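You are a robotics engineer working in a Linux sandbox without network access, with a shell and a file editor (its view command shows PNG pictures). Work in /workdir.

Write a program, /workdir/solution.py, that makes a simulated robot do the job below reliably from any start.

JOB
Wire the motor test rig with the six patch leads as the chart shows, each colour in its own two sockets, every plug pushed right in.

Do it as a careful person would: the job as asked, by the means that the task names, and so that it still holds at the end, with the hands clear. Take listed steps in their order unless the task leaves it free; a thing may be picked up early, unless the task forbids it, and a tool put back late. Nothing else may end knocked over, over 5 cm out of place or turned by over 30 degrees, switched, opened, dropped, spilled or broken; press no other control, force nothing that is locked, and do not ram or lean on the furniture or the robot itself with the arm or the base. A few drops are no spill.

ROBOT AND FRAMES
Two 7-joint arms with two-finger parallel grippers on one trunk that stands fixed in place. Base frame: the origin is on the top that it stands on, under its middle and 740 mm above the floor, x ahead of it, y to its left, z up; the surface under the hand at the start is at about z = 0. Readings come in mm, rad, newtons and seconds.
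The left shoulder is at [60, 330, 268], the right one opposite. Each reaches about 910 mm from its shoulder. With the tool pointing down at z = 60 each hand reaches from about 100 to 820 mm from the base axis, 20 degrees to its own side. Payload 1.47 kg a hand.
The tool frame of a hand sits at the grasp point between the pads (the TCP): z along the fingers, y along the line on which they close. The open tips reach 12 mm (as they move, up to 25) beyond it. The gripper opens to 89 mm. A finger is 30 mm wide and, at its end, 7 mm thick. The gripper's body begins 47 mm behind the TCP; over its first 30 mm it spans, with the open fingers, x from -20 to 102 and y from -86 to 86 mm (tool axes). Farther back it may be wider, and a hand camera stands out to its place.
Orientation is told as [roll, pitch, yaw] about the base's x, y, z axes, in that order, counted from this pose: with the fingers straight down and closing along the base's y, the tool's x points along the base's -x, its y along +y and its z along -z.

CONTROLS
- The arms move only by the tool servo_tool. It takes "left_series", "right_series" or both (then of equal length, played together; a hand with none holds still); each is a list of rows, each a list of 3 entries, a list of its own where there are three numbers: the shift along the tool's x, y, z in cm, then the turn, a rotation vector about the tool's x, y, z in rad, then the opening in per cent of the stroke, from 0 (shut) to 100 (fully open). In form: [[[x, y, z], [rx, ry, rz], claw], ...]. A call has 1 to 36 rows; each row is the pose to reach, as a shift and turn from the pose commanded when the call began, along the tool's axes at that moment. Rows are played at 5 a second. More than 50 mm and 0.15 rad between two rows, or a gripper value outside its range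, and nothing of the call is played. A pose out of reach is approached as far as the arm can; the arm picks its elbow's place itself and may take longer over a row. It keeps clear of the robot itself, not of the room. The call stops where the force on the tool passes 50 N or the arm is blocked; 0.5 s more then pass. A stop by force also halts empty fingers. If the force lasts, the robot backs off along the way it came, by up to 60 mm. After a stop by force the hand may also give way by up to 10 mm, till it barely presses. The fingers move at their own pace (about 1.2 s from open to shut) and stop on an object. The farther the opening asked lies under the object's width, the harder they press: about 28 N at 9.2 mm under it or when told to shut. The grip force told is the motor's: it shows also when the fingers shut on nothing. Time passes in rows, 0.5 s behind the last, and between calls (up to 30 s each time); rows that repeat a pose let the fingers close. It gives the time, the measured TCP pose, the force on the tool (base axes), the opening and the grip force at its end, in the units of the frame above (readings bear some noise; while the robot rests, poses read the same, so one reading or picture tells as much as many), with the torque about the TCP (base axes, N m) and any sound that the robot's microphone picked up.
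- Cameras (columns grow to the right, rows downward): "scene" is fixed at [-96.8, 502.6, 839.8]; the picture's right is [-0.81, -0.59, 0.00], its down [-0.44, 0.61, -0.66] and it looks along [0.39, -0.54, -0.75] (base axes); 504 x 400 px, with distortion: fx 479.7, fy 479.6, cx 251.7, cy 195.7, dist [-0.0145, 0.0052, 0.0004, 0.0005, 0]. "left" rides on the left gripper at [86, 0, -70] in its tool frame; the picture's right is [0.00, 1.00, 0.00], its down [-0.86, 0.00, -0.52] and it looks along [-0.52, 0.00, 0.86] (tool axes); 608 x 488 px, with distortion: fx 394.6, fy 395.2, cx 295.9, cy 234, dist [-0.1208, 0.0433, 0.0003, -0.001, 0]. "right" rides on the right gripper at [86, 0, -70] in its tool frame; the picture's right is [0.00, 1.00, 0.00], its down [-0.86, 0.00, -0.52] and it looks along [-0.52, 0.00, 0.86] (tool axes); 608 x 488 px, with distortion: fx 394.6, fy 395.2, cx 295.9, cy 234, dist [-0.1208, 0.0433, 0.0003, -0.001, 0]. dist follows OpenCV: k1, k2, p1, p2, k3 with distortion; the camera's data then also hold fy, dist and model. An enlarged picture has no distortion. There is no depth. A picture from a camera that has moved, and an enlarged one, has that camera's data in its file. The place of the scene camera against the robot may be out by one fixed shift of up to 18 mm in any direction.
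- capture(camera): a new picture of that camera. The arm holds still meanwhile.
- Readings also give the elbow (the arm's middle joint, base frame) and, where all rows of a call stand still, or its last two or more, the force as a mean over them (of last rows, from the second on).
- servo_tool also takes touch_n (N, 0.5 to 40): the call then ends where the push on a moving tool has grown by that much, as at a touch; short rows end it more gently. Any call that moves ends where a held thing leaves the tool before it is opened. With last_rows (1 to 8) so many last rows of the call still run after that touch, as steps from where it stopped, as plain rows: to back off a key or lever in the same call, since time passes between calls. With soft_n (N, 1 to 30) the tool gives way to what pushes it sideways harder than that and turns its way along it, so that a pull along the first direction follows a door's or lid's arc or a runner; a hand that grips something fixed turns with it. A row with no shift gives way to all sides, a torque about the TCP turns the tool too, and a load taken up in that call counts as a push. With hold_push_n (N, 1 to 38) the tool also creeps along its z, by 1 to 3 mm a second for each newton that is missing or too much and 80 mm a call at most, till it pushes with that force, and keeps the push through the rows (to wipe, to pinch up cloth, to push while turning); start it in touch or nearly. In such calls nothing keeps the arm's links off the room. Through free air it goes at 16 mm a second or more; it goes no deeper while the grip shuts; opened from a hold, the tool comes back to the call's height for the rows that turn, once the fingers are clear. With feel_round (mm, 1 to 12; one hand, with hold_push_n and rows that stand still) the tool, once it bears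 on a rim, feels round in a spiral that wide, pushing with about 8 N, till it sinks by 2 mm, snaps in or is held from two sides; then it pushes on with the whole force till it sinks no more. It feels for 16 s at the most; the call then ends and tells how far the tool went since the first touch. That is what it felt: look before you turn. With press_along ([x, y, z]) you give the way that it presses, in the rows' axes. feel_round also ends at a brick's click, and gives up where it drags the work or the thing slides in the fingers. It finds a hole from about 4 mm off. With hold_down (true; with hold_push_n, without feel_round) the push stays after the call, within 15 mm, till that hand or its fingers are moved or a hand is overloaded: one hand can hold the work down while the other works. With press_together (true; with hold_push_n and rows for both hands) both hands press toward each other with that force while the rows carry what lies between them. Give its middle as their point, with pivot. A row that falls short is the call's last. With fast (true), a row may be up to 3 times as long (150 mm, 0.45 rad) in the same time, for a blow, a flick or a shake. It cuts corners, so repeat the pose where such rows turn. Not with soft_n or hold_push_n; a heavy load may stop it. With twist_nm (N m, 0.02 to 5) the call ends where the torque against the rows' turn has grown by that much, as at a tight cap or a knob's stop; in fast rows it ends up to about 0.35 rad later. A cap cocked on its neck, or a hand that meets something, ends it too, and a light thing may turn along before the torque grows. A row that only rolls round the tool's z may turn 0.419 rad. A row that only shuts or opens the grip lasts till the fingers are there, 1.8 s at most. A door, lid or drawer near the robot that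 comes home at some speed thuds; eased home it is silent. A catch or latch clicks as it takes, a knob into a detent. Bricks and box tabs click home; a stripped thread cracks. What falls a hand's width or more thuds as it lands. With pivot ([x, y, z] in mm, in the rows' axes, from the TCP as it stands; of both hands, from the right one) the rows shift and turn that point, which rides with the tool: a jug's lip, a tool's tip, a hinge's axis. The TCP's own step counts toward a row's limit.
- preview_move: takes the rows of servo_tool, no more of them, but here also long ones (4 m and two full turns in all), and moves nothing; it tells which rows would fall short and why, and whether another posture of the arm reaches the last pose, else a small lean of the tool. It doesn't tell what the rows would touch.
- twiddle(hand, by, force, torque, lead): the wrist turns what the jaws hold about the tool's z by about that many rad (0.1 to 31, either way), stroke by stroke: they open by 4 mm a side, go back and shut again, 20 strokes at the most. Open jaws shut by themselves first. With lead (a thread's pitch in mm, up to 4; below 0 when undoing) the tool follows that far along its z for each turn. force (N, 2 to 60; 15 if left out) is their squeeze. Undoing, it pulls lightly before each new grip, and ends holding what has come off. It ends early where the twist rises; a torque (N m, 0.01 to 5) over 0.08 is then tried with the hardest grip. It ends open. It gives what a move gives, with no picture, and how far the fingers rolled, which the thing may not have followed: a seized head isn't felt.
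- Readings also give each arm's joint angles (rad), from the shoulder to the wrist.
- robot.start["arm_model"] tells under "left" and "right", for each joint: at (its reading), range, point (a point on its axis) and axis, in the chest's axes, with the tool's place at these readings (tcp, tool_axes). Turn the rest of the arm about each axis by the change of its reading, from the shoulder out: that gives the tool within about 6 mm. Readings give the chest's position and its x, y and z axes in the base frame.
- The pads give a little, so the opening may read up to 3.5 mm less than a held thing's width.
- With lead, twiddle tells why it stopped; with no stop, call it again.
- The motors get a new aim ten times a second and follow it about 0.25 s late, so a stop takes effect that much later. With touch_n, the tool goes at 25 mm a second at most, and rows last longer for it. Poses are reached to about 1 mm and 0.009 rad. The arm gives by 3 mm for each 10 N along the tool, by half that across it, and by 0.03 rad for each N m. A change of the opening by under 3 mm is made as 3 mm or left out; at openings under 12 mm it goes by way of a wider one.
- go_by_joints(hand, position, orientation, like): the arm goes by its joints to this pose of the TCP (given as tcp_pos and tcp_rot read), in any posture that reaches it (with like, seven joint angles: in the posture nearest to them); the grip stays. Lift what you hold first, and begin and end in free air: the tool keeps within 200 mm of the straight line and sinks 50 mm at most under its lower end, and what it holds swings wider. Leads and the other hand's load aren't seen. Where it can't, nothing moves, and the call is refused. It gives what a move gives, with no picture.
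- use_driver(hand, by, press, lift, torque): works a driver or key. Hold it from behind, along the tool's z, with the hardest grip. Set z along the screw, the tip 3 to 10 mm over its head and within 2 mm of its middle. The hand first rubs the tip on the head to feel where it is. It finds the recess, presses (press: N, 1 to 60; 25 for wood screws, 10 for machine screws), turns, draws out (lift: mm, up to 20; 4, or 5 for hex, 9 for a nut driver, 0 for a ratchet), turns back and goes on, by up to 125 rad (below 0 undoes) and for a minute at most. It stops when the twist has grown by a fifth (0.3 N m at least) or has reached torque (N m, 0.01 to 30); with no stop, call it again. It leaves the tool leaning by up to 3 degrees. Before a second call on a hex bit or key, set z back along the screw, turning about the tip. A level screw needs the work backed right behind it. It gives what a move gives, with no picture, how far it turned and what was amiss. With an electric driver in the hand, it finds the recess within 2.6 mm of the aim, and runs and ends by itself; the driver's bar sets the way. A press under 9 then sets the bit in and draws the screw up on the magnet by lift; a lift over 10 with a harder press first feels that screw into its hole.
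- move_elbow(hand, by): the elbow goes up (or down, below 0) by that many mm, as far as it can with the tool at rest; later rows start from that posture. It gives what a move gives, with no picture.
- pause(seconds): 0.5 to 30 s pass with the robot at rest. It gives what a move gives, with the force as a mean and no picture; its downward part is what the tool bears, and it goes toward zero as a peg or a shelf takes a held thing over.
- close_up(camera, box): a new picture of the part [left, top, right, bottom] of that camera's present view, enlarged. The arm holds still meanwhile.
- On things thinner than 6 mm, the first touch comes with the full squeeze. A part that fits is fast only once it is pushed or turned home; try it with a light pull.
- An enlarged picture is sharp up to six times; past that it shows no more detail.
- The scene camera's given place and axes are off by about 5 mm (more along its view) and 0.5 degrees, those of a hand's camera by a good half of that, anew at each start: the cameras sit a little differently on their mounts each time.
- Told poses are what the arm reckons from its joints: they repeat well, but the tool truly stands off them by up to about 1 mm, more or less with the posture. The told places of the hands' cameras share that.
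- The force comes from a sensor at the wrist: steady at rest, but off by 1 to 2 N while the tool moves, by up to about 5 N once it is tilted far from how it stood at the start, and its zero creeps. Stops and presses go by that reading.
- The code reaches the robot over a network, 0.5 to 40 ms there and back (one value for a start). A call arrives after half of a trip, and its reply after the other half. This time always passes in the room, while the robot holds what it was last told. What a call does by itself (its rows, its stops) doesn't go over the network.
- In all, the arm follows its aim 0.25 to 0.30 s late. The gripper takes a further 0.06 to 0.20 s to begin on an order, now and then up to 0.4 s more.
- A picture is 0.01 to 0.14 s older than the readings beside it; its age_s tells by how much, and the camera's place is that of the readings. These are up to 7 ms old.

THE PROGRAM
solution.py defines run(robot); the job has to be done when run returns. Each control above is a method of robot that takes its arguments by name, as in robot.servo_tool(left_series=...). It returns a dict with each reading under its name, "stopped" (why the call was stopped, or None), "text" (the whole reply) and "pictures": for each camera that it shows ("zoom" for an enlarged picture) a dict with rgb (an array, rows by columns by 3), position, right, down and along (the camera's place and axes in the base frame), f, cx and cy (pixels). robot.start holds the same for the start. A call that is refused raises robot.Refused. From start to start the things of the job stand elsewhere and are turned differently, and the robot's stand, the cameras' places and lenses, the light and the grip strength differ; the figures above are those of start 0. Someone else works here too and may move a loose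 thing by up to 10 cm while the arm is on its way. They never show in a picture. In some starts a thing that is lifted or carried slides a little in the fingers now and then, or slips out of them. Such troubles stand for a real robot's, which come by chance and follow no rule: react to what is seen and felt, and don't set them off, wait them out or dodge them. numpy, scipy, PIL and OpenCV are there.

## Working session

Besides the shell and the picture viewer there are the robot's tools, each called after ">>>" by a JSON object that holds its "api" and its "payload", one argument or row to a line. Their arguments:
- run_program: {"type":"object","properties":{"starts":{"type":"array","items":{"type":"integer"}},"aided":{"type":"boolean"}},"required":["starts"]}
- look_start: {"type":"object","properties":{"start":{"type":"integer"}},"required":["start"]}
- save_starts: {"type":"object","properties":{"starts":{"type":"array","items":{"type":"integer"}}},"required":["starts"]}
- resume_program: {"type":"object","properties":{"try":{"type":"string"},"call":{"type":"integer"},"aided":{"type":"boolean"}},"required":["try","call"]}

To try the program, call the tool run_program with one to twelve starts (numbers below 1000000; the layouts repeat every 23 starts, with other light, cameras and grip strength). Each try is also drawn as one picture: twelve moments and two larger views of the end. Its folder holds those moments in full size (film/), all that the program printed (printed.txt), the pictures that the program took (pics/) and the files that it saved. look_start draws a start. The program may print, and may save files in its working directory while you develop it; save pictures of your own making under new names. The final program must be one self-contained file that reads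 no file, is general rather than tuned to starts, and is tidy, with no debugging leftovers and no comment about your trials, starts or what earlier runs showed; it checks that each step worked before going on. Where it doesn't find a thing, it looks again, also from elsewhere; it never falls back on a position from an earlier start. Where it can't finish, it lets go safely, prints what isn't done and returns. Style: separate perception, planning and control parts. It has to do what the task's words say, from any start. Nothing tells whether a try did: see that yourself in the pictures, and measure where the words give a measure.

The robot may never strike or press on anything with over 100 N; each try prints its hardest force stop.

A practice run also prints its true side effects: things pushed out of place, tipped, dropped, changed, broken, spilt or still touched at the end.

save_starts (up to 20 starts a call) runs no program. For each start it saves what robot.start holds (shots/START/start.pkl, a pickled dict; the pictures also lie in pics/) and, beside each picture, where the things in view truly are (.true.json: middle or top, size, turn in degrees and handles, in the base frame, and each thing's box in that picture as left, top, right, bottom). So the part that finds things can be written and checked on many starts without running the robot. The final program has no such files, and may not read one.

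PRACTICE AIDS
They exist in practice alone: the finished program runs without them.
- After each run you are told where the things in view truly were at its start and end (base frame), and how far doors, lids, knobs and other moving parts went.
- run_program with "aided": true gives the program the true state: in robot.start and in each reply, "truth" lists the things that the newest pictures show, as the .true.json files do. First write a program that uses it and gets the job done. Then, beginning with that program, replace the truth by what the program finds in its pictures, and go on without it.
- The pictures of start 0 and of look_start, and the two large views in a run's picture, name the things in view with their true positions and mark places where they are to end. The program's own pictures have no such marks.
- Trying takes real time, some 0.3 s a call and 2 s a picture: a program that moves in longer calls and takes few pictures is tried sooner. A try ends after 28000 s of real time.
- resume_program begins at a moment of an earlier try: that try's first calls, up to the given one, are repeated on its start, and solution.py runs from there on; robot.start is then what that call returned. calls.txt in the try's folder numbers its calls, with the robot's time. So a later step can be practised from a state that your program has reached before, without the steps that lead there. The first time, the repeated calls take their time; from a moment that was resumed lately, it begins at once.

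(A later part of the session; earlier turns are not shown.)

View /workdir/runs/035_start2/film.png

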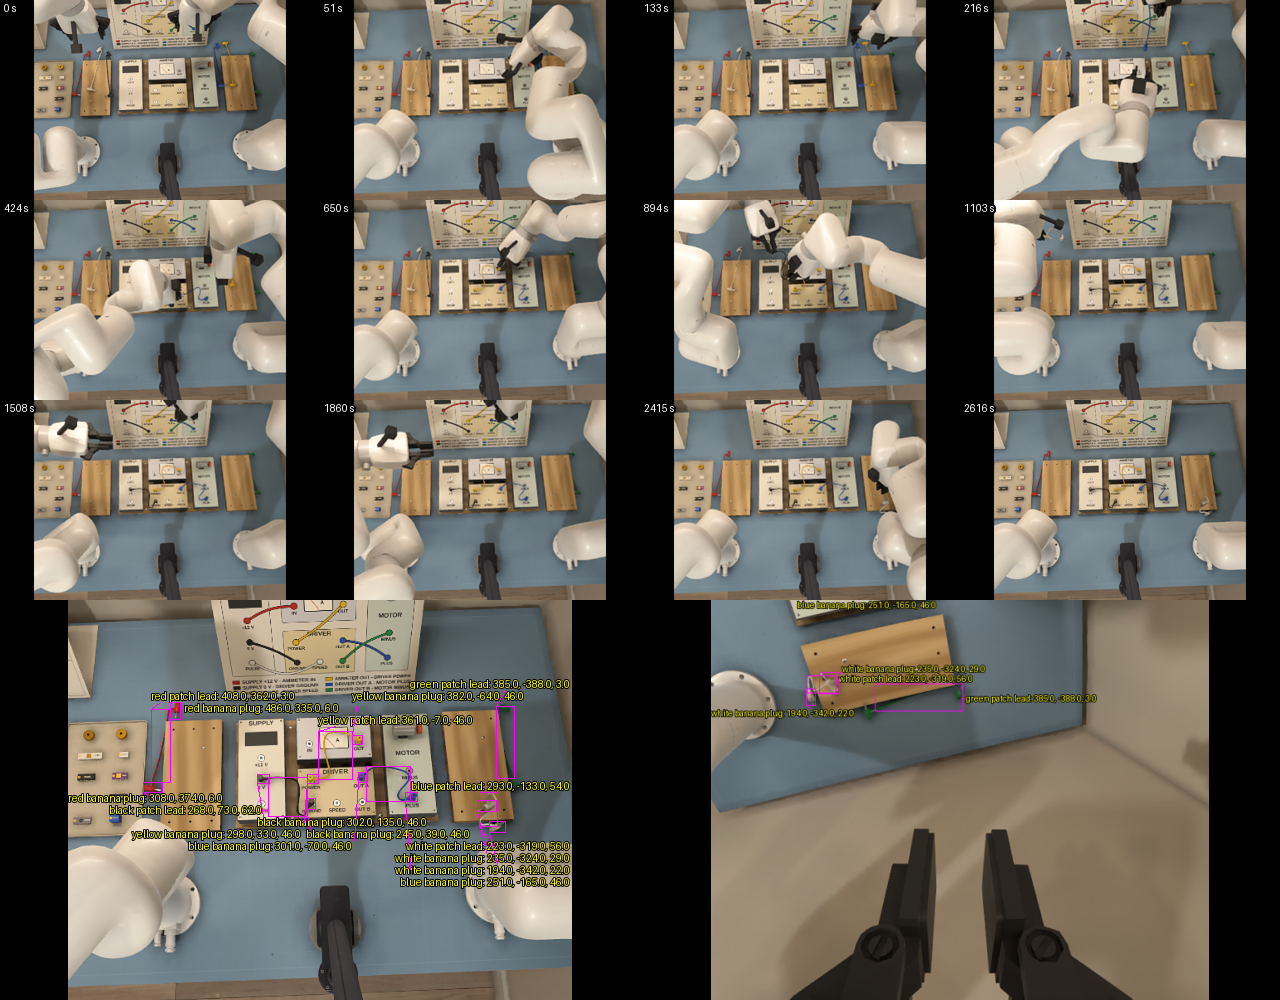

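View /workdir/view/a.png

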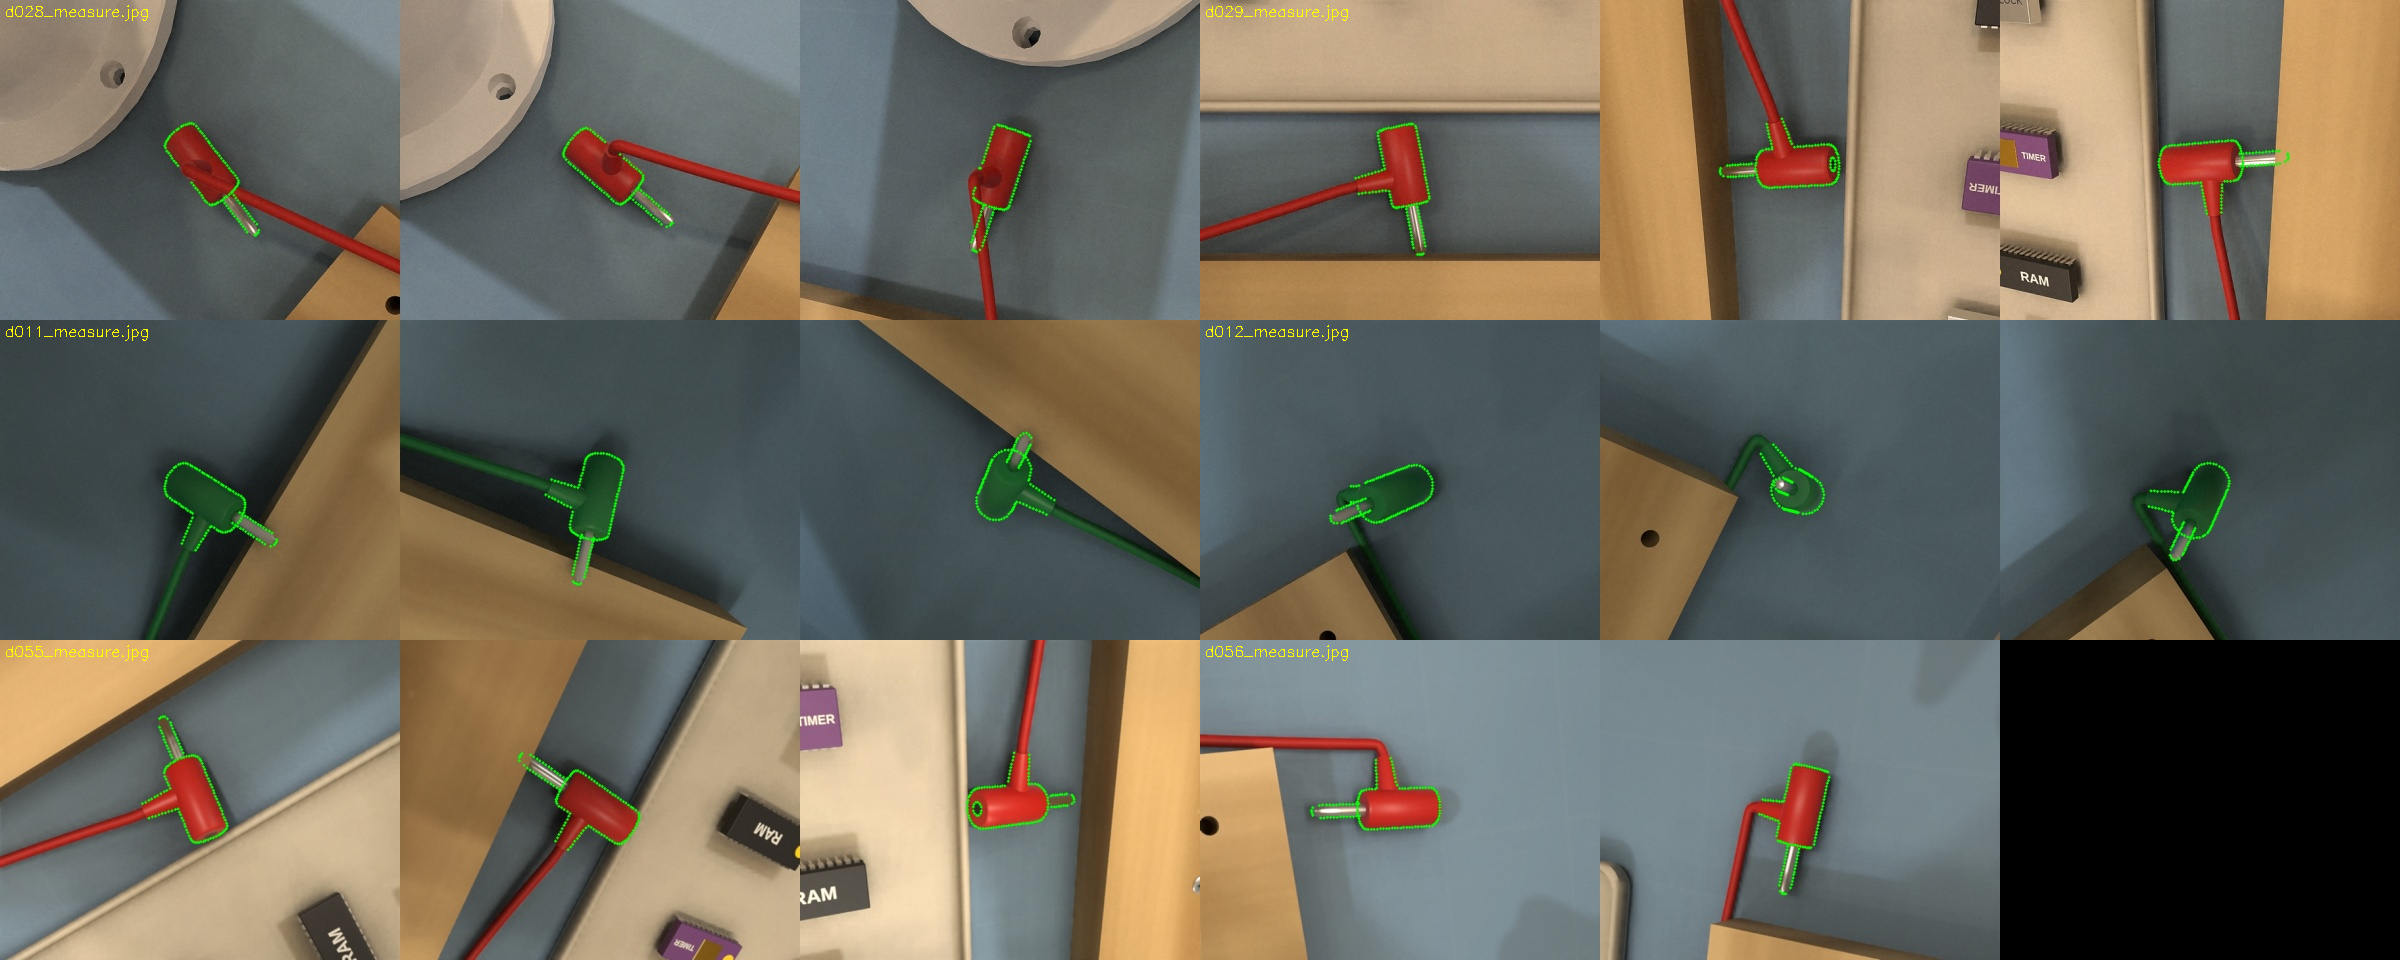

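```bash
cd /workdir; cat src/j_carry.py src/h_moves.py; ls runs/035_start5/*.pkl runs/035_start2/*.pkl | xargs -n1 basename | tr '\n' ' '
```

```text
# ======================================================================
# Planning: the way of one hand with what it holds
# ======================================================================

CABLE_LENGTH = 176.0
LEAD_LENGTH = CABLE_LENGTH + 2 * BOOT_END
CARRY_Z, ENTRY_RISE = 300.0, 130.0
YAWS = np.arange(24) * np.pi / 12
UPRIGHT = np.c_[np.zeros((len(YAWS), 5)), YAWS]


def upright_angles(pin, yaws):
    """Roll, pitch and yaw of the tool that point a pin, given in the tool's axes, straight down."""
    x, y, z = TOOL_DOWN @ pin
    return np.stack(np.broadcast_arrays(np.arctan(y / z), np.arctan2(x, np.hypot(y, z)), yaws), -1)


class Line:
    """A way for the thing held. A corner is a place, the share of the hand's twist that is done by then, and the
    shares that the hand has there of its first and of its last lean."""

    def __init__(self, corners, spacing=45.0):
        corners = np.array([np.r_[corner] for corner in corners], float)
        steps, self.corners = [corners[0]], [0]
        for a, b in itertools.pairwise(corners):
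            count = int(np.ceil(max(np.linalg.norm((b - a)[:3]) / spacing, *np.abs(b - a)[3:] * [14, 4, 4], 1)))
            steps += list(np.linspace(a, b, count + 1)[1:])
            self.corners.append(len(steps) - 1)
        self.points, self.twisted, self.first, self.last = np.split(np.array(steps), [3, 4, 5], 1)

    def routes(self, starts, last_leans, spins):
        """The tool's poses along the line, from each pose at which it has hold of the line's first point."""
        held = in_tool(starts, self.points[:1])[:, 0]
        leans, twists = lean_and_twist(starts)
        frames = (turn(self.first * leans[:, None] + self.last * last_leans[:, None])
                  @ turn((twists[:, None, None] + self.twisted * spins[:, None, None]) * UP) @ TOOL_DOWN)
        return pose_of(self.points - np.einsum("nkij,nj->nki", frames, held), frames)


def aloft(point):
    """A place high above a point, but not too close to the robot."""
    return np.array([max(point[0], 260.0), point[1], max(point[2], CARRY_Z)])


def peel_corners(place, far_end):
    """Corners that lift a lead off its ground by one place without dragging it; `far_end` is its other plug.

    A plug that stands in a hole of the rack is drawn out slantwise, in line with its boot and pin, lest it wedge."""
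    if far_end is None:
        return [(place, 0, 1, 0), (place + 28 * UP, 0, 1, 0), ((place + aloft(place)) / 2, 0, 0.7, 0), (aloft(place), 0.2, 0, 0)]
    span, standing = np.linalg.norm(place - far_end.origin), far_end.tilt < 0.3
    outward = unit(place - far_end.origin)
    pull = unit(unit(lifted(far_end.boot if standing else outward, 0)) + (1.55 if standing else 4.0) * UP)
    corners = [(place, 0, 1, 0), (place + 28 * UP - outward * np.clip(span - 195, 0, 8), 0, 1, 0)]
    if span > 120:
        corners.append((far_end.origin + unit(outward + pull) * min(span, 185), 0, 0.5, 0))
    return corners + [(far_end.origin + 175 * pull, 0.05, 0, 0), (far_end.origin + 245 * pull, 0.15, 0, 0),
                      (aloft(far_end.origin + 245 * pull), 0.3, 0, 0)]


def socket_corners(socket):
    """Corners that bring a plug from above a socket into it, and take the hand away again."""
    return [(socket + height * UP, 1, 0, 1) for height in (PIN_TIP + 28, BODY_FOOT, BODY_FOOT + ENTRY_RISE)]


def lay_corners(place, landing, goal):
    """Corners that set the hanging end of a lead down on `landing`, and the end that is held on `goal`."""
    return [(place, 0, 1, 0), (aloft(place), 0.3, 0, 0), (lifted(landing, CARRY_Z), 1, 0, 0), (landing + 205 * UP, 1, 0, 0),
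            (lifted(landing + 0.4 * (goal - landing), landing[2] + 130), 1, 0, 0), (goal + 45 * UP, 1, 0, 0)]


def socket_ends(room, held, socket, boot_costs, others):
    """For each of YAWS: the tool's pose with the held plug in the socket, and its cost."""
    ends = pose_with(held.origin, socket + (BODY_FOOT + 1.0) * UP, upright_angles(held.pin, YAWS))
    ends = raised(ends, np.maximum(PANEL_Z - carried(ends, HAND_POINTS)[..., 2].min(1), 0) + 0.1)
    boots = np.interp(heading(frames_of(ends) @ held.boot), YAWS, boot_costs, period=2 * np.pi)
    return ends, boots + furniture_costs(room, ends) + plug_costs(ends, others)


def socket_reach(room, hand, socket):
    """For each of SLANTS and YAWS: the cost of the arm's reaching a socket with the tool turned so."""
    poses = pose_with(FINGER_END * UP, socket + 12 * UP, grid([0], SLANTS, YAWS))
    joints, numbers = room.kinematics[hand].postures(poses, room.joints[hand])
    costs = np.full(len(poses), np.inf)
    if len(joints):
        np.minimum.at(costs, numbers, 0.25 * tightness(room.arm_margin(hand, joints) - 5))
    return costs.reshape(len(SLANTS), -1)


class Carry:
    """A planned way of a hand along a line: the tool's poses, the arm's postures, and which start and end it has."""

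    def __init__(self, hand, cost, line, route, postures, start, end):
        self.hand, self.cost, self.line, self.route, self.postures = hand, cost, line, route, postures
        self.start, self.end = start, end
        self.entry = None  # the posture from which the hand comes in to take hold

    def part(self, first, last):
        """The poses from one corner of the line to another."""
        return self.route[self.line.corners[first] + 1:self.line.corners[last] + 1]


def cheapest(carries):
    return min(filter(None, carries), key=lambda carry: carry.cost, default=None)


def track(room, hand, joints, routes, least=0.0, lag=0.01):
    """Follows routes from postures as the servo would, while the clearance is above `least`: the postures, and the
    least clearance on the way."""
    postures, margins = np.repeat(joints[:, None], routes.shape[1], 1), np.full(len(joints), np.inf)
    for step in range(routes.shape[1]):
        alive = margins > least
        if not alive.any():
            break
        reached, error = room.kinematics[hand].approach(postures[alive, max(step - 1, 0)], routes[alive, step], 3)
        postures[alive, step] = reached
        margins[alive] = np.minimum(margins[alive], np.where(error < lag, room.arm_margin(hand, reached), -np.inf))
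    return postures, margins


def best_carries(room, hand, line, joints, starts, costs, ends, end_costs, count=1):
    """The cheapest few ways along a line. There are, for each start, a posture, a pose, a cost and a choice of ends."""
    start, end, way = grid(range(len(joints)), range(end_costs.shape[1]), (0, 1)).astype(int).T
    leans, twists = lean_and_twist(ends)
    spins = wrap(twists[start, end] - lean_and_twist(starts)[1][start])
    spins -= way * 2 * np.pi * np.where(spins < 0, -1, 1)
    totals = costs[start] + end_costs[start, end] + 0.06 * spins ** 2
    overturn = np.maximum(np.abs(joints[start, 6] - room.kinematics[hand].sense * spins) - 2.5, 0)
    ranks = (totals + overturn).reshape(len(joints), -1)
    ranks = (ranks + 0.1 * ranks.argsort(1).argsort(1)).ravel()
    order = np.argsort(ranks)[:min(np.isfinite(ranks).sum(), 2400)]
    found = []
    for batch in np.array_split(order, np.arange(300, len(order), 300)):
        if len(batch) == 0 or (len(found) == count and found[-1].cost < totals[batch].min() + 0.3):
            break
        routes = line.routes(starts[start[batch]], leans[start[batch], end[batch]], spins[batch])
        postures, margins = track(room, hand, joints[start[batch]], routes)
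        trial = totals[batch] + 0.5 * tightness(margins - 5)
        for k in np.argsort(trial)[:count + 20]:
            if trial[k] < (found[-1].cost if len(found) == count else np.inf) and hand_is_clear(room, routes[k, 1:]):
                found.append(Carry(hand, trial[k], line, routes[k], postures[k], start[batch[k]], end[batch[k]]))
                found = sorted(found, key=lambda carry: carry.cost)[:count]
    return found


def carries_on(room, hand, pose, line, ends=UPRIGHT, end_costs=np.zeros(len(YAWS)), count=1):
    """The cheapest few ways along a line for a hand that has hold already, at its present pose."""
    return best_carries(room, hand, line, room.joints[hand][None], pose[None], np.zeros(1), ends[None], end_costs[None], count)


def takings(room, hand, poses, costs, line, ends, end_costs, back=raised, count=1):
    """The cheapest few ways to come in to one of the poses, take hold there and follow a line."""
    joints, numbers = room.kinematics[hand].postures(poses, room.joints[hand])
    if len(joints) == 0:
        return []
    ways_in = back(poses[numbers, None], np.linspace(0, ENTRY_RISE, 4) * np.ones((len(joints), 1)))
    entries, margins = track(room, hand, joints, ways_in)
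    costs = (costs[numbers] + 0.1 * travel_cost(room.joints[hand], entries[:, -1]) + 0.25 * tightness(margins)
             + room.refusal_costs(hand, entries[:, -1]))
    found = best_carries(room, hand, line, joints, poses[numbers], costs, ends[numbers], end_costs[numbers], count)
    for carry in found:
        carry.entry, carry.start = entries[carry.start, -1], numbers[carry.start]
    return found


def plan_touch(room, hand, place, others):
    """The best way for a hand to come straight down on a place with the end of its shut fingers, or else
    slanting, with their lower edge; None if there is none."""
    best, present = None, pose_of(*(part[0] for part in room.kinematics[hand].forward(room.joints[hand][None])[:2]))
    for pitch in (0.0, 0.35, 0.7, -0.35):
        if best is None or best.cost > 2.0:
            angles = grid([0.0], [pitch], YAWS[::2])
            poses = pose_with(np.array([-np.sign(pitch) * FINGER_HALF_WIDTH, 0, finger_reach(0)]), place, angles)
            costs = (furniture_costs(room, poses) + plug_costs(poses, others) + 1.5 * abs(pitch)
                     + 0.15 * np.abs(wrap(poses[:, 5] - present[5])))
            line = Line([(place + height * UP, 0, 1, 0) for height in (0, 15, 30)])
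            best = cheapest([best, *takings(room, hand, poses, costs, line, poses[:, None], np.zeros((len(poses), 1)))])
    return best


def plan_showing(room, hand, pose, held):
    """A pose near the present one in which to show a held plug to the other hand's camera: (cost, pose), or None."""
    best = None
    for spin in (0.0, 0.5, -0.5, 1.0, -1.0, 1.5, -1.5):
        showing = pose_with(held.tip, held.carried_to(pose).tip + 12 * UP, pose[3:] + spin * UP)
        route = straight_route(pose, showing, 30.0)
        postures, margins = track(room, hand, room.joints[hand][None], route[None])
        if (best is None or best[0] > 4.5) and margins[0] > 3 and hand_is_clear(room, route):
            costs = side_look_choices(room.with_posture(hand, postures[0, -1]), other_hand(hand), held, showing)[1]
            option = (costs.min(initial=np.inf) + abs(spin), showing)
            best = option if best is None or option[0] < best[0] else best
    return best


def hand_is_clear(room, route):
    """Whether the hand keeps off the furniture; what it does with its fingertips right over a socket isn't judged."""
    points = carried(route, HAND_POINTS)
    sockets = cKDTree(room.rig.to_base(SOCKET_POINTS)[:, :2]).query(points[..., :2])[0]
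    judged = (HAND_POINTS[:, 2] < 0) | (sockets > 40)
    return min(room.furniture_distance(points[judged]).min(), room.stand_distance(points).min() - 8) > 3.5


def arm_can_follow(room, hand, poses, least):
    """Whether an arm keeps a clearance above `least` on its way from where it is through some poses."""
    route = np.vstack([poses[:1]] + [straight_route(a, b, 45.0) for a, b in itertools.pairwise(poses)])
    return track(room, hand, room.joints[hand][None], np.repeat(route, 2, 0)[None], least, 0.05)[1][0] > least


# ======================================================================
# Planning: moves through free air, and where to look from
# ======================================================================

SIGHT = unit(CAMERA_AXES @ [0.0, -0.22, 1.0])
JOINT_WEIGHTS = np.array([1.0, 1.0, 1.0, 1.0, 0.8, 0.8, 0.6])
SAFE_MARGIN = 20.0


def travel_cost(start, goals):
    change = np.abs(goals - start) * JOINT_WEIGHTS
    return change.max(-1) + 0.15 * change.sum(-1)


def tightness(margin):
    """A cost that grows as a clearance shrinks."""
    return np.where(margin > 0, (np.maximum(45 - margin, 0) / 22) ** 2, np.inf)


def free_path(room, hand, goal, rng):
    """Postures that lead to the goal by straight joint moves, or None."""
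    start = room.joints[hand]
    at_start, at_goal = room.arm_margin(hand, np.array([start, goal]), True) - 3

    def is_free(joints):
        need = np.minimum(np.clip(min(at_start, at_goal), 8.0, SAFE_MARGIN),
                          np.minimum(at_start + 40 * np.maximum(np.abs(joints - start).max(1) - 0.3, 0),
                                     at_goal + 40 * np.maximum(np.abs(joints - goal).max(1) - 0.3, 0)))
        return room.arm_margin(hand, joints, True) > need

    def clear(a, b):
        a, b = (x.copy() for x in np.broadcast_arrays(np.atleast_2d(a), np.atleast_2d(b)))
        good = np.ones(len(a), bool)
        for shares in (np.arange(1, 4) / 4, np.arange(1, 16, 2) / 16, np.r_[2:32:8, 6:32:8, 1:32:2] / 32):
            if good.any():
                between = a[good, None] + shares[:, None] * (b - a)[good, None]
                good[good] = is_free(between.reshape(-1, 7)).reshape(-1, len(shares)).all(1)
        return good

    if clear(start, goal)[0]:
        return [goal]
    for attempt in range(1, 5):
        shares, spreads = rng.uniform(0, 1, (500, 1)) ** attempt, rng.uniform(0.1, 0.9, (500, 1))
        vias = start + shares * (goal - start) + spreads * rng.normal(size=(500, 7))
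        vias = vias[room.arm_margin(hand, vias, True) > SAFE_MARGIN + 10]
        vias = vias[np.argsort(travel_cost(start, vias) + travel_cost(vias, goal))[:160 * attempt]]
        from_start, to_goal = clear(start, vias), clear(vias, goal)
        if (from_start & to_goal).any():
            return [vias[from_start & to_goal][0], goal]
        for first in vias[from_start][:25]:
            seconds = vias[to_goal][:25]
            linked = clear(first, seconds) if len(seconds) else np.zeros(0, bool)
            if linked.any():
                return [first, seconds[linked][0], goal]
    return None


def in_picture(poses, points):
    """For each pose, which points the hand camera shows clear of the open fingers."""
    local = (points - carried(poses, CAMERA_PLACE[None])) @ (frames_of(poses) @ CAMERA_AXES)
    x, y = (local[..., i] / np.maximum(local[..., 2], 1.0) for i in range(2))
    return (np.abs(x) < 0.74) & (y > -0.58) & (y < 0.11)


def look_choices(room, hand, points, distance, toward=-UP, unlike=()):
    """Postures for a look at some points along about `toward`, with their costs; `unlike` lists earlier views."""
    points = np.atleast_2d(points)
    angles = grid([-0.4, 0.0, 0.4], np.arange(-1.05, 1.8, 0.35), np.arange(12) * np.pi / 6)
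    poses = pose_with(CAMERA_PLACE + distance * SIGHT, points.mean(0), angles)
    sights = frames_of(poses) @ SIGHT
    costs = 5.0 * np.arccos(np.clip(sights @ toward, -1, 1)) ** 2 + 12.0 * (1 - in_picture(poses, points).mean(1))
    for earlier in unlike:
        before = unit(points.mean(0) - earlier.position)
        costs += 14.0 * np.maximum(0.5 - np.arccos(np.clip(sights @ before, -1, 1)), 0)
    best = np.argsort(costs)[:60]
    joints, numbers = room.kinematics[hand].postures(poses[best], room.joints[hand])
    numbers = best[numbers]
    if len(joints) == 0:
        return joints, np.zeros(0)
    hidden = room.robot_hides(hand, joints, carried(poses[numbers], CAMERA_PLACE[None])[:, 0], points)
    return joints, (costs[numbers] + 12.0 * hidden.mean(1) + 0.6 * travel_cost(room.joints[hand], joints)
                    + tightness(room.arm_margin(hand, joints, True)) + room.refusal_costs(hand, joints))


def side_look_choices(room, hand, held, pose):
    """Postures for a look at the plug that the other hand holds at a pose, about along the line on which it closes."""
    plug, closing = held.carried_to(pose), frames_of(pose)[:, 1]
    options = [look_choices(room, hand, [plug.tip, plug.tip - 10 * plug.pin], distance, unit(side * closing - 0.45 * UP))
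               for distance in (260.0, 380.0) for side in (1, -1)]
    return np.vstack([joints for joints, _ in options]), np.concatenate([costs for _, costs in options])


def parking_choices(room, hand):
    """Upright postures that leave the bench to the other arm, with their costs."""
    arm = room.kinematics[hand]
    bearings = np.sign(arm.shoulder[1]) * arm.sense * np.array([0.0, 0.3, 0.6, 0.9])
    joints = np.array([[bearing, -0.45, 0.0, 1.5, 0.0, 1.9, 0.0] for bearing in bearings])
    joints[:, 6] = np.clip(room.joints[hand][6], -2.0, 2.0)
    return joints, 0.5 * (0.9 - np.abs(bearings)) + tightness(room.arm_margin(hand, joints, True))


def cleared_for(room, hand):
    """The room as it will be once the other arm is parked."""
    other = other_hand(hand)
    joints, costs = parking_choices(room.with_posture(hand, parking_choices(room, hand)[0][-1]), other)
    return room.with_posture(other, joints[costs.argmin()])
cal2.pkl hanging0117.pkl hanging0152.pkl hanging0206.pkl hanging0353.pkl hanging0559.pkl hanging0609.pkl hanging0735.pkl hanging0763.pkl hanging0913.pkl hanging0932.pkl hanging0952.pkl hanging0970.pkl hanging0990.pkl hanging1009.pkl hanging1027.pkl hanging1046.pkl hanging1066.pkl hanging1084.pkl hanging1104.pkl hanging1123.pkl hanging1141.pkl hanging1163.pkl inspect0260.pkl inspect0402.pkl inspect0658.pkl log.pkl plan_catch0117.pkl plan_catch0152.pkl plan_catch0206.pkl plan_catch0353.pkl plan_catch0559.pkl plan_catch0609.pkl plan_catch0735.pkl plan_catch0763.pkl plan_descent0163.pkl plan_descent0218.pkl plan_descent0363.pkl plan_descent0569.pkl plan_descent0619.pkl plan_lift0330.pkl plan_lift0535.pkl plan_lift0699.pkl plan_lift1309.pkl plan_lift1363.pkl plan_lift1478.pkl plan_lift1533.pkl plan_lift1586.pkl cal2.pkl hanging0124.pkl hanging0162.pkl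 hanging0292.pkl hanging0340.pkl hanging0455.pkl hanging0490.pkl hanging0643.pkl hanging0935.pkl inspect0214.pkl inspect0385.pkl inspect0547.pkl inspect0688.pkl inspect0986.pkl log.pkl plan_catch0124.pkl plan_catch0162.pkl plan_catch0292.pkl plan_catch0340.pkl plan_catch0455.pkl plan_catch0490.pkl plan_catch0643.pkl plan_catch0935.pkl plan_descent0134.pkl plan_descent0174.pkl plan_descent0302.pkl plan_descent0351.pkl plan_descent0501.pkl plan_descent0653.pkl plan_descent0945.pkl plan_lift0101.pkl plan_lift0258.pkl plan_lift0269.pkl plan_lift0588.pkl plan_lift0618.pkl plan_lift0814.pkl plan_lift0823.pkl plan_lift0904.pkl plan_lift0913.pkl 
```

```bash
cd /workdir; cat src/m_lookout.py; sed -n 1,120p src/j_pair.py
```

```text
# ======================================================================
# Control: looking for the plugs, and measuring them
# ======================================================================

class Lookout:
    """Knows where the loose plugs were last seen, and which lead lay across which."""

    def __init__(self, cell):
        self.cell = cell
        spots = cell.rig.to_base(lifted(grid(np.arange(-320, 390, 40), np.arange(-500, 500, 40)), 0))
        spots = lifted(spots, cell.rig.height(spots))
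        self.spots = spots[[cell.room.is_open_ground(spot + 400 * UP, spot + 5 * UP) for spot in spots]]
        racks = cell.rig.to_base(lifted(grid(np.linspace(-120, 120, 5), [-304, 304]), RACK_Z))
        self.hints = {colour: racks for colour in COLOURS}
        self.plugs = {colour: [] for colour in COLOURS}
        self.crossings, self.phantoms = set(), []

    def urgency(self, seated, reach):
        """For each spot, how far it is from where a plug that is still missing should be; inf if none can be there."""
        distances = np.full(len(self.spots), np.inf)
        for colour, partners in seated.items():
            known = partners + [plug for plug in self.plugs[colour] if plug.score > SURE_SCORE]
            if len(known) < 2:
                here = cKDTree(self.hints[colour][:, :2]).query(self.spots[:, :2])[0]
                if known:
                    here[np.linalg.norm((self.spots - known[0].origin)[:, :2], axis=1) > LEAD_LENGTH + 10] = np.inf
                distances = np.minimum(distances, here)
        return np.where(distances < reach, distances, np.inf)

    def candidates(self, view, colours):
        """The plugs that a view seems to show, but for those that a closer look has not borne out."""
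        return [(colour, plug) for colour, plug in find_plugs(view, self.cell.room, colours)
                if plug.score > (0.48 if colour in GREYS else 0.35)
                and not any(c == colour and np.linalg.norm((place - plug.middle)[:2]) < 10 for c, place in self.phantoms)]

    def note(self, view, seated):
        """Adds what a view shows to what is known."""
        for colour, plug in self.candidates(view, list(seated)):
            if all(13 < np.linalg.norm((plug.middle - partner.middle)[:2]) < 235 for partner in seated[colour]):
                plugs = sorted(self.plugs[colour] + [plug], key=lambda p: -p.score)
                self.plugs[colour] = [p for i, p in enumerate(plugs)
                                      if all(np.linalg.norm((p.middle - q.middle)[:2]) > 13 for q in plugs[:i])][:3]
        self.crossings |= crossing_leads(view, self.cell.room, list(seated))

    def search(self, seated, reach):
        """Looks for the loose plugs of some colours within `reach` of where they should be.

        `seated` lists for each of these colours its plug that is home, if any."""
        arms, unseen = self.cell.arms, np.ones(len(self.spots), bool)
        for colour in seated:
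            self.forget(colour)
        while np.isfinite(urgency := np.where(unseen, self.urgency(seated, reach), np.inf)).any():
            first = urgency.argmin()
            group = (np.linalg.norm(self.spots - self.spots[first], axis=1) < 300) & (urgency < urgency[first] + 95)
            unseen[first] = False
            try:
                hand = self.cell.aim_camera(self.spots[group], 380.0)
            except Setback:
                continue
            pose, eye = arms.poses[hand][None], arms.camera(hand).position
            shown = in_picture(pose, self.spots)[0] & ~self.cell.room.robot_hides(hand, arms.joints[hand][None], eye[None], self.spots)[0]
            unseen[first] = shown[first]
            unseen &= shown | (np.linalg.norm(self.spots - self.spots[first], axis=1) > 45)
            while np.isfinite(urgency := np.where(unseen & shown, self.urgency(seated, reach), np.inf)).any():
                first = urgency.argmin()
                near = (np.linalg.norm(self.spots - self.spots[first], axis=1) < 110) & (urgency < urgency[first] + 95)
                view = arms.enlarged(hand, self.spots[near].mean(0), 112.0)
                self.note(view, seated)
                unseen &= ~(shown & view.contains(view.project(self.spots), 50))
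                unseen[first] = False
        for colour, partners in seated.items():
            plugs = self.plugs[colour]
            self.plugs[colour] = [p for p in plugs if np.linalg.norm(p.origin - plugs[0].origin) < 235][:2 - len(partners)]
            if plugs:
                self.hints[colour] = np.array([plug.middle for plug in self.plugs[colour]])
        debug("search", " | ".join(c + "".join(" (%d,%d,%d)%.2f" % (*self.cell.rig.to_local(p.origin), p.score) for p in self.plugs[c]) for c in seated), [a + ">" + b for a, b in self.crossings if a in seated])

    def forget(self, colour):
        self.plugs[colour] = []
        self.crossings = {pair for pair in self.crossings if colour not in pair}

    def close_views(self, place, count):
        """Enlarged views of a place: one from above, the others from different sides."""
        views = []
        for _ in range(count):
            try:
                views.append(self.cell.arms.enlarged(self.cell.aim_camera(place, 210.0, unlike=views), place, 48.0))
            except Setback:
                if len(views) < 2:
                    raise
        return views

    def measure(self, colour, rough):
        """The exact pose of a plug that was seen, and the leads round it."""
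        views = self.close_views(rough.middle, 3)
        salient, possible = zip(*(lead_maps(view, view.px_per_mm(rough.middle)) for view in views))
        middle = triangulate(views, [maps[colour] for maps in salient], rough.middle)
        middles = np.vstack([middle, middle + 3 * np.eye(3), middle - 3 * np.eye(3), rough.middle])
        plug = fit_plug(views, [maps[colour] for maps in possible], middles, 10)
        debug("measure", colour, plug=plug, views=views, rig=self.cell.rig)
        if plug.score < 0.3:
            self.phantoms.append((colour, rough.middle))
        return settled(plug, self.cell.rig), Clutter(views, self.cell.rig, plug.middle, colour, plug)

    def measure_standing(self, colour, socket, count=3):
        """The exact pose of the plug in a socket, with a low score if there is none; and the leads round it."""
        middle = socket + 14 * UP
        views = self.close_views(middle, count)
        possible = [lead_maps(view, view.px_per_mm(middle))[1][colour] for view in views]
        plug = StandingPlugFitter(views, possible, middle).fit(socket)
        debug("standing", colour, plug=plug, views=views, rig=self.cell.rig)
        return plug, Clutter(views, self.cell.rig, middle, colour, plug)

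    def measure_hanging(self, colour, holder, anchor, aside):
        """The plug and the cable that hang from a point of a tool, as they are once that has turned them before the
        other hand's camera. That looks from its own side, or `aside` rad from there."""
        cell, arms, hand = self.cell, self.cell.arms, other_hand(holder)
        top = carried(arms.poses[holder], anchor[None])[0]
        near = top - (HANG - 25) * UP
        toward = unit(level(heading(near - arms.kinematics[hand].shoulder) + aside) - 0.6 * UP)
        cell.go_to_best(hand, *look_choices(cell.room, hand, near + grid([-40, 40], [-40, 40], [-45, 45]), 310.0, toward))
        turns = plan_turns(cell.room, holder, arms.poses[holder], top)
        if turns is None:
            raise Setback(f"the {holder} hand can't turn the lead")
        shots = []
        for pose in turns:
            arms.reach_through(holder, [pose])
            arms.wait(1.0)
            shots.append((arms.enlarged(hand, near, 105.0), arms.poses[holder]))
        views = [view.moved(*motion(pose, arms.poses[holder])) for view, pose in shots]
        plug, cable = find_hanging(views, colour, carried(arms.poses[holder], anchor[None])[0])
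        debug("hanging", colour, (plug.middle - top).round(), plug=plug, views=views, rig=cell.rig, dump=(colour, [(v.position, v.axes) for v in views], carried(arms.poses[holder], anchor[None])[0]))
        if plug.score < 0.42:
            raise Setback(f"no plug is to be seen on the hanging {colour} lead")
        return plug, cable

    def others(self, plug):
        """The loose plugs but for one."""
        return [p for plugs in self.plugs.values() for p in plugs
                if p.score > SURE_SCORE and np.linalg.norm((p.middle - plug.middle)[:2]) > 8]

# ======================================================================
# Planning: two hands on one lead
# ======================================================================
# One hand lifts a lead by one end, the other takes the plug that then hangs below, and together they bring both
# plugs to their sockets. So no plug ever has to be picked up from among the modules.

GOOD_COST = 5.0
CATCH_Z, HOVER_Z = 275.0, PANEL_Z + PIN_TIP + 45
STEPS = np.arange(31)
ASIDE, SUNK, TURNED = (np.interp(STEPS, span, [0, 1]) for span in ([0, 15], [10, 30], [13, 28]))


def side_of(hand):
    return 1.0 if hand == "left" else -1.0


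def top_place(hand):
    """Where a hand holds a lead up."""
    return np.array([350.0, 20.0 * side_of(hand), CATCH_Z + HANG])


def cable_course(a, b):
    """About where the cable lies between two seated plugs."""
    t = np.linspace(0, 1, 30)[:, None]
    reaches = np.arange(10, 200, 5.0)[:, None, None]
    curves = ((1 - t) ** 3 * a.boot_end + 3 * (1 - t) ** 2 * t * (a.boot_end + reaches * a.boot)
              + 3 * (1 - t) * t ** 2 * (b.boot_end + reaches * b.boot) + t ** 3 * b.boot_end)
    lengths = np.linalg.norm(np.diff(curves, axis=1), axis=-1).sum(1)
    return curves[np.abs(lengths - CABLE_LENGTH).argmin()]


class Errand:
    """A lead's two sockets, by the hand that serves each, and how well its cable would lie for any two boot headings."""

    def __init__(self, rig, colour, names, seated, faults):
        self.colour, self.others = colour, [plug for name, plug in seated.items() if name not in names]
        self.names = dict(zip(HANDS, sorted(names, key=lambda name: -rig.sockets[name][1])))
        self.sockets = {hand: rig.sockets[name] for hand, name in self.names.items()}
        self.reaches = {}
        left, right = self.sockets.values()
        empty = np.array([rig.sockets[name][:2] for name in SOCKETS if name not in seated and name not in names]).reshape(-1, 2)
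        natural = np.interp(np.linalg.norm(right - left), [105, 160], np.radians([75, 50]))
        offs = wrap(YAWS - heading(right - left)), wrap(YAWS - heading(left - right))
        bends = [0.6 * (np.abs(off) - natural) ** 2 + 5.0 * np.maximum(np.abs(off) - 1.75, 0) for off in offs]
        for bend, name in zip(bends, self.names.values()):
            bend += sum(3.0 * np.exp(-(wrap(YAWS - failed) / 0.8) ** 2) for failed in faults[name])
        self.table = bends[0][:, None] + bends[1] + 0.8 * np.maximum(np.outer(*np.sin(offs)), 0)
        for i, j in np.ndindex(self.table.shape):
            course = cable_course(seated_plug(left, YAWS[i]), seated_plug(right, YAWS[j]))
            gaps = np.linalg.norm(course[:, None, :2] - empty, axis=-1).min(0)
            self.table[i, j] += 5.0 * np.exp(-(gaps / 27) ** 2).sum()
        self.table -= self.table.min()

    def serve_both(self, name):
        """Lets either hand serve one of the sockets."""
        if self.names["left"] != name:
            self.table = self.table.T
        socket = next(self.sockets[hand] for hand in HANDS if self.names[hand] == name)
        self.names, self.sockets = dict.fromkeys(HANDS, name), dict.fromkeys(HANDS, socket)
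        self.table = np.add.outer(*[self.table.min(1)] * 2)

    def ends(self, room, hand, held, partner=None):
        """For each of YAWS: the pose of a hand with its plug in its socket, and the cost. That goes by the partner
        plug, or as if the other hand did its best."""
        table = self.table if hand == "left" else self.table.T
        boots = table.min(1) if partner is None else table[:, int(round(heading(partner.boot) / YAWS[1])) % len(YAWS)]
        ends, costs = socket_ends(room, held, self.sockets[hand], boots - boots.min(), self.others)
        if hand not in self.reaches:
            self.reaches[hand] = socket_reach(cleared_for(room, hand), hand, self.sockets[hand])
        return ends, costs + self.reaches[hand][np.abs(SLANTS - ends[0, 4]).argmin()]


def plan_lift(room, hand, errand, plug, poses, costs, far_end):
    """The best way for a hand to take a plug at one of the poses and hold the lead up, such that it can go on to its socket."""
    ends, end_costs = map(np.array, zip(*(errand.ends(room, hand, plug.seen_from(pose)) for pose in poses)))
    line = Line(peel_corners(plug.origin, far_end) + [(top_place(hand), 0.6, 0, 0)] + socket_corners(errand.sockets[hand]))
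    return cheapest(takings(room, hand, poses, costs, line, ends, end_costs))


def plan_pinch(room, hand, place, poses, costs, far_end):
    """The best way for a hand to take a cable at one of the poses and hold the lead up."""
    line = Line(peel_corners(place, far_end) + [(top_place(hand), 1, 0, 0)])
    ends = np.tile(UPRIGHT[::2], (len(poses), 1, 1))
    return cheapest(takings(room, hand, poses, costs, line, ends, np.zeros(ends.shape[:2])))


def plan_turns(room, hand, pose, anchor):
    """Four poses, from the present one on, in which a hand shows a hanging lead from different sides; or None."""
    lean = lean_and_twist(pose)[0]
    line = Line([(anchor + 25 * (k % 2) * UP, k / 3, 1, 0) for k in range(4)])
    spins = np.array([2.6, -2.6, 1.8, -1.8])
    routes = line.routes(np.tile(pose, (4, 1)), np.tile(lean, (4, 1)), spins)
    postures, margins = track(room, hand, np.tile(room.joints[hand], (4, 1)), routes)
    costs = tightness(margins) + 0.1 * postures[:, -1, 6] ** 2 - np.abs(spins)
    return routes[costs.argmin(), line.corners] if np.isfinite(costs.min()) else None


def descent_line(place, socket):
    """From the air to a place over a socket, in steps that both hands take together; and on into the socket."""
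    places = place + SUNK[:, None] * (lifted(socket, HOVER_Z) - place)
    return Line(list(zip(places, TURNED, 1 - TURNED, TURNED)) + socket_corners(socket), 70.0)


def waiting_line(descent, place, goal):
    """The way of the other hand meanwhile: round the first plug to one side of it, and down along with it."""
    places = descent.points[:len(ASIDE)]
    before, after, share = place - places[0], goal - places[-1], ASIDE[:, None]
    offsets = (unit((1 - share) * unit(before) + share * unit(after) + share * (1 - share) * UP)
               * ((1 - share) * np.linalg.norm(before) + share * np.linalg.norm(after)))
    return Line(list(zip(places + offsets, ASIDE, 1 - ASIDE, ASIDE)), np.inf)


def waiting_place(socket, bearing):
    return socket + 105 * level(bearing) + 82 * UP


def winding(routes, held, far_ends):
    """How much cable it takes, at each step of some routes, to get round the held plug toward the far end."""
    axis = unit(held.pin + UP)
```

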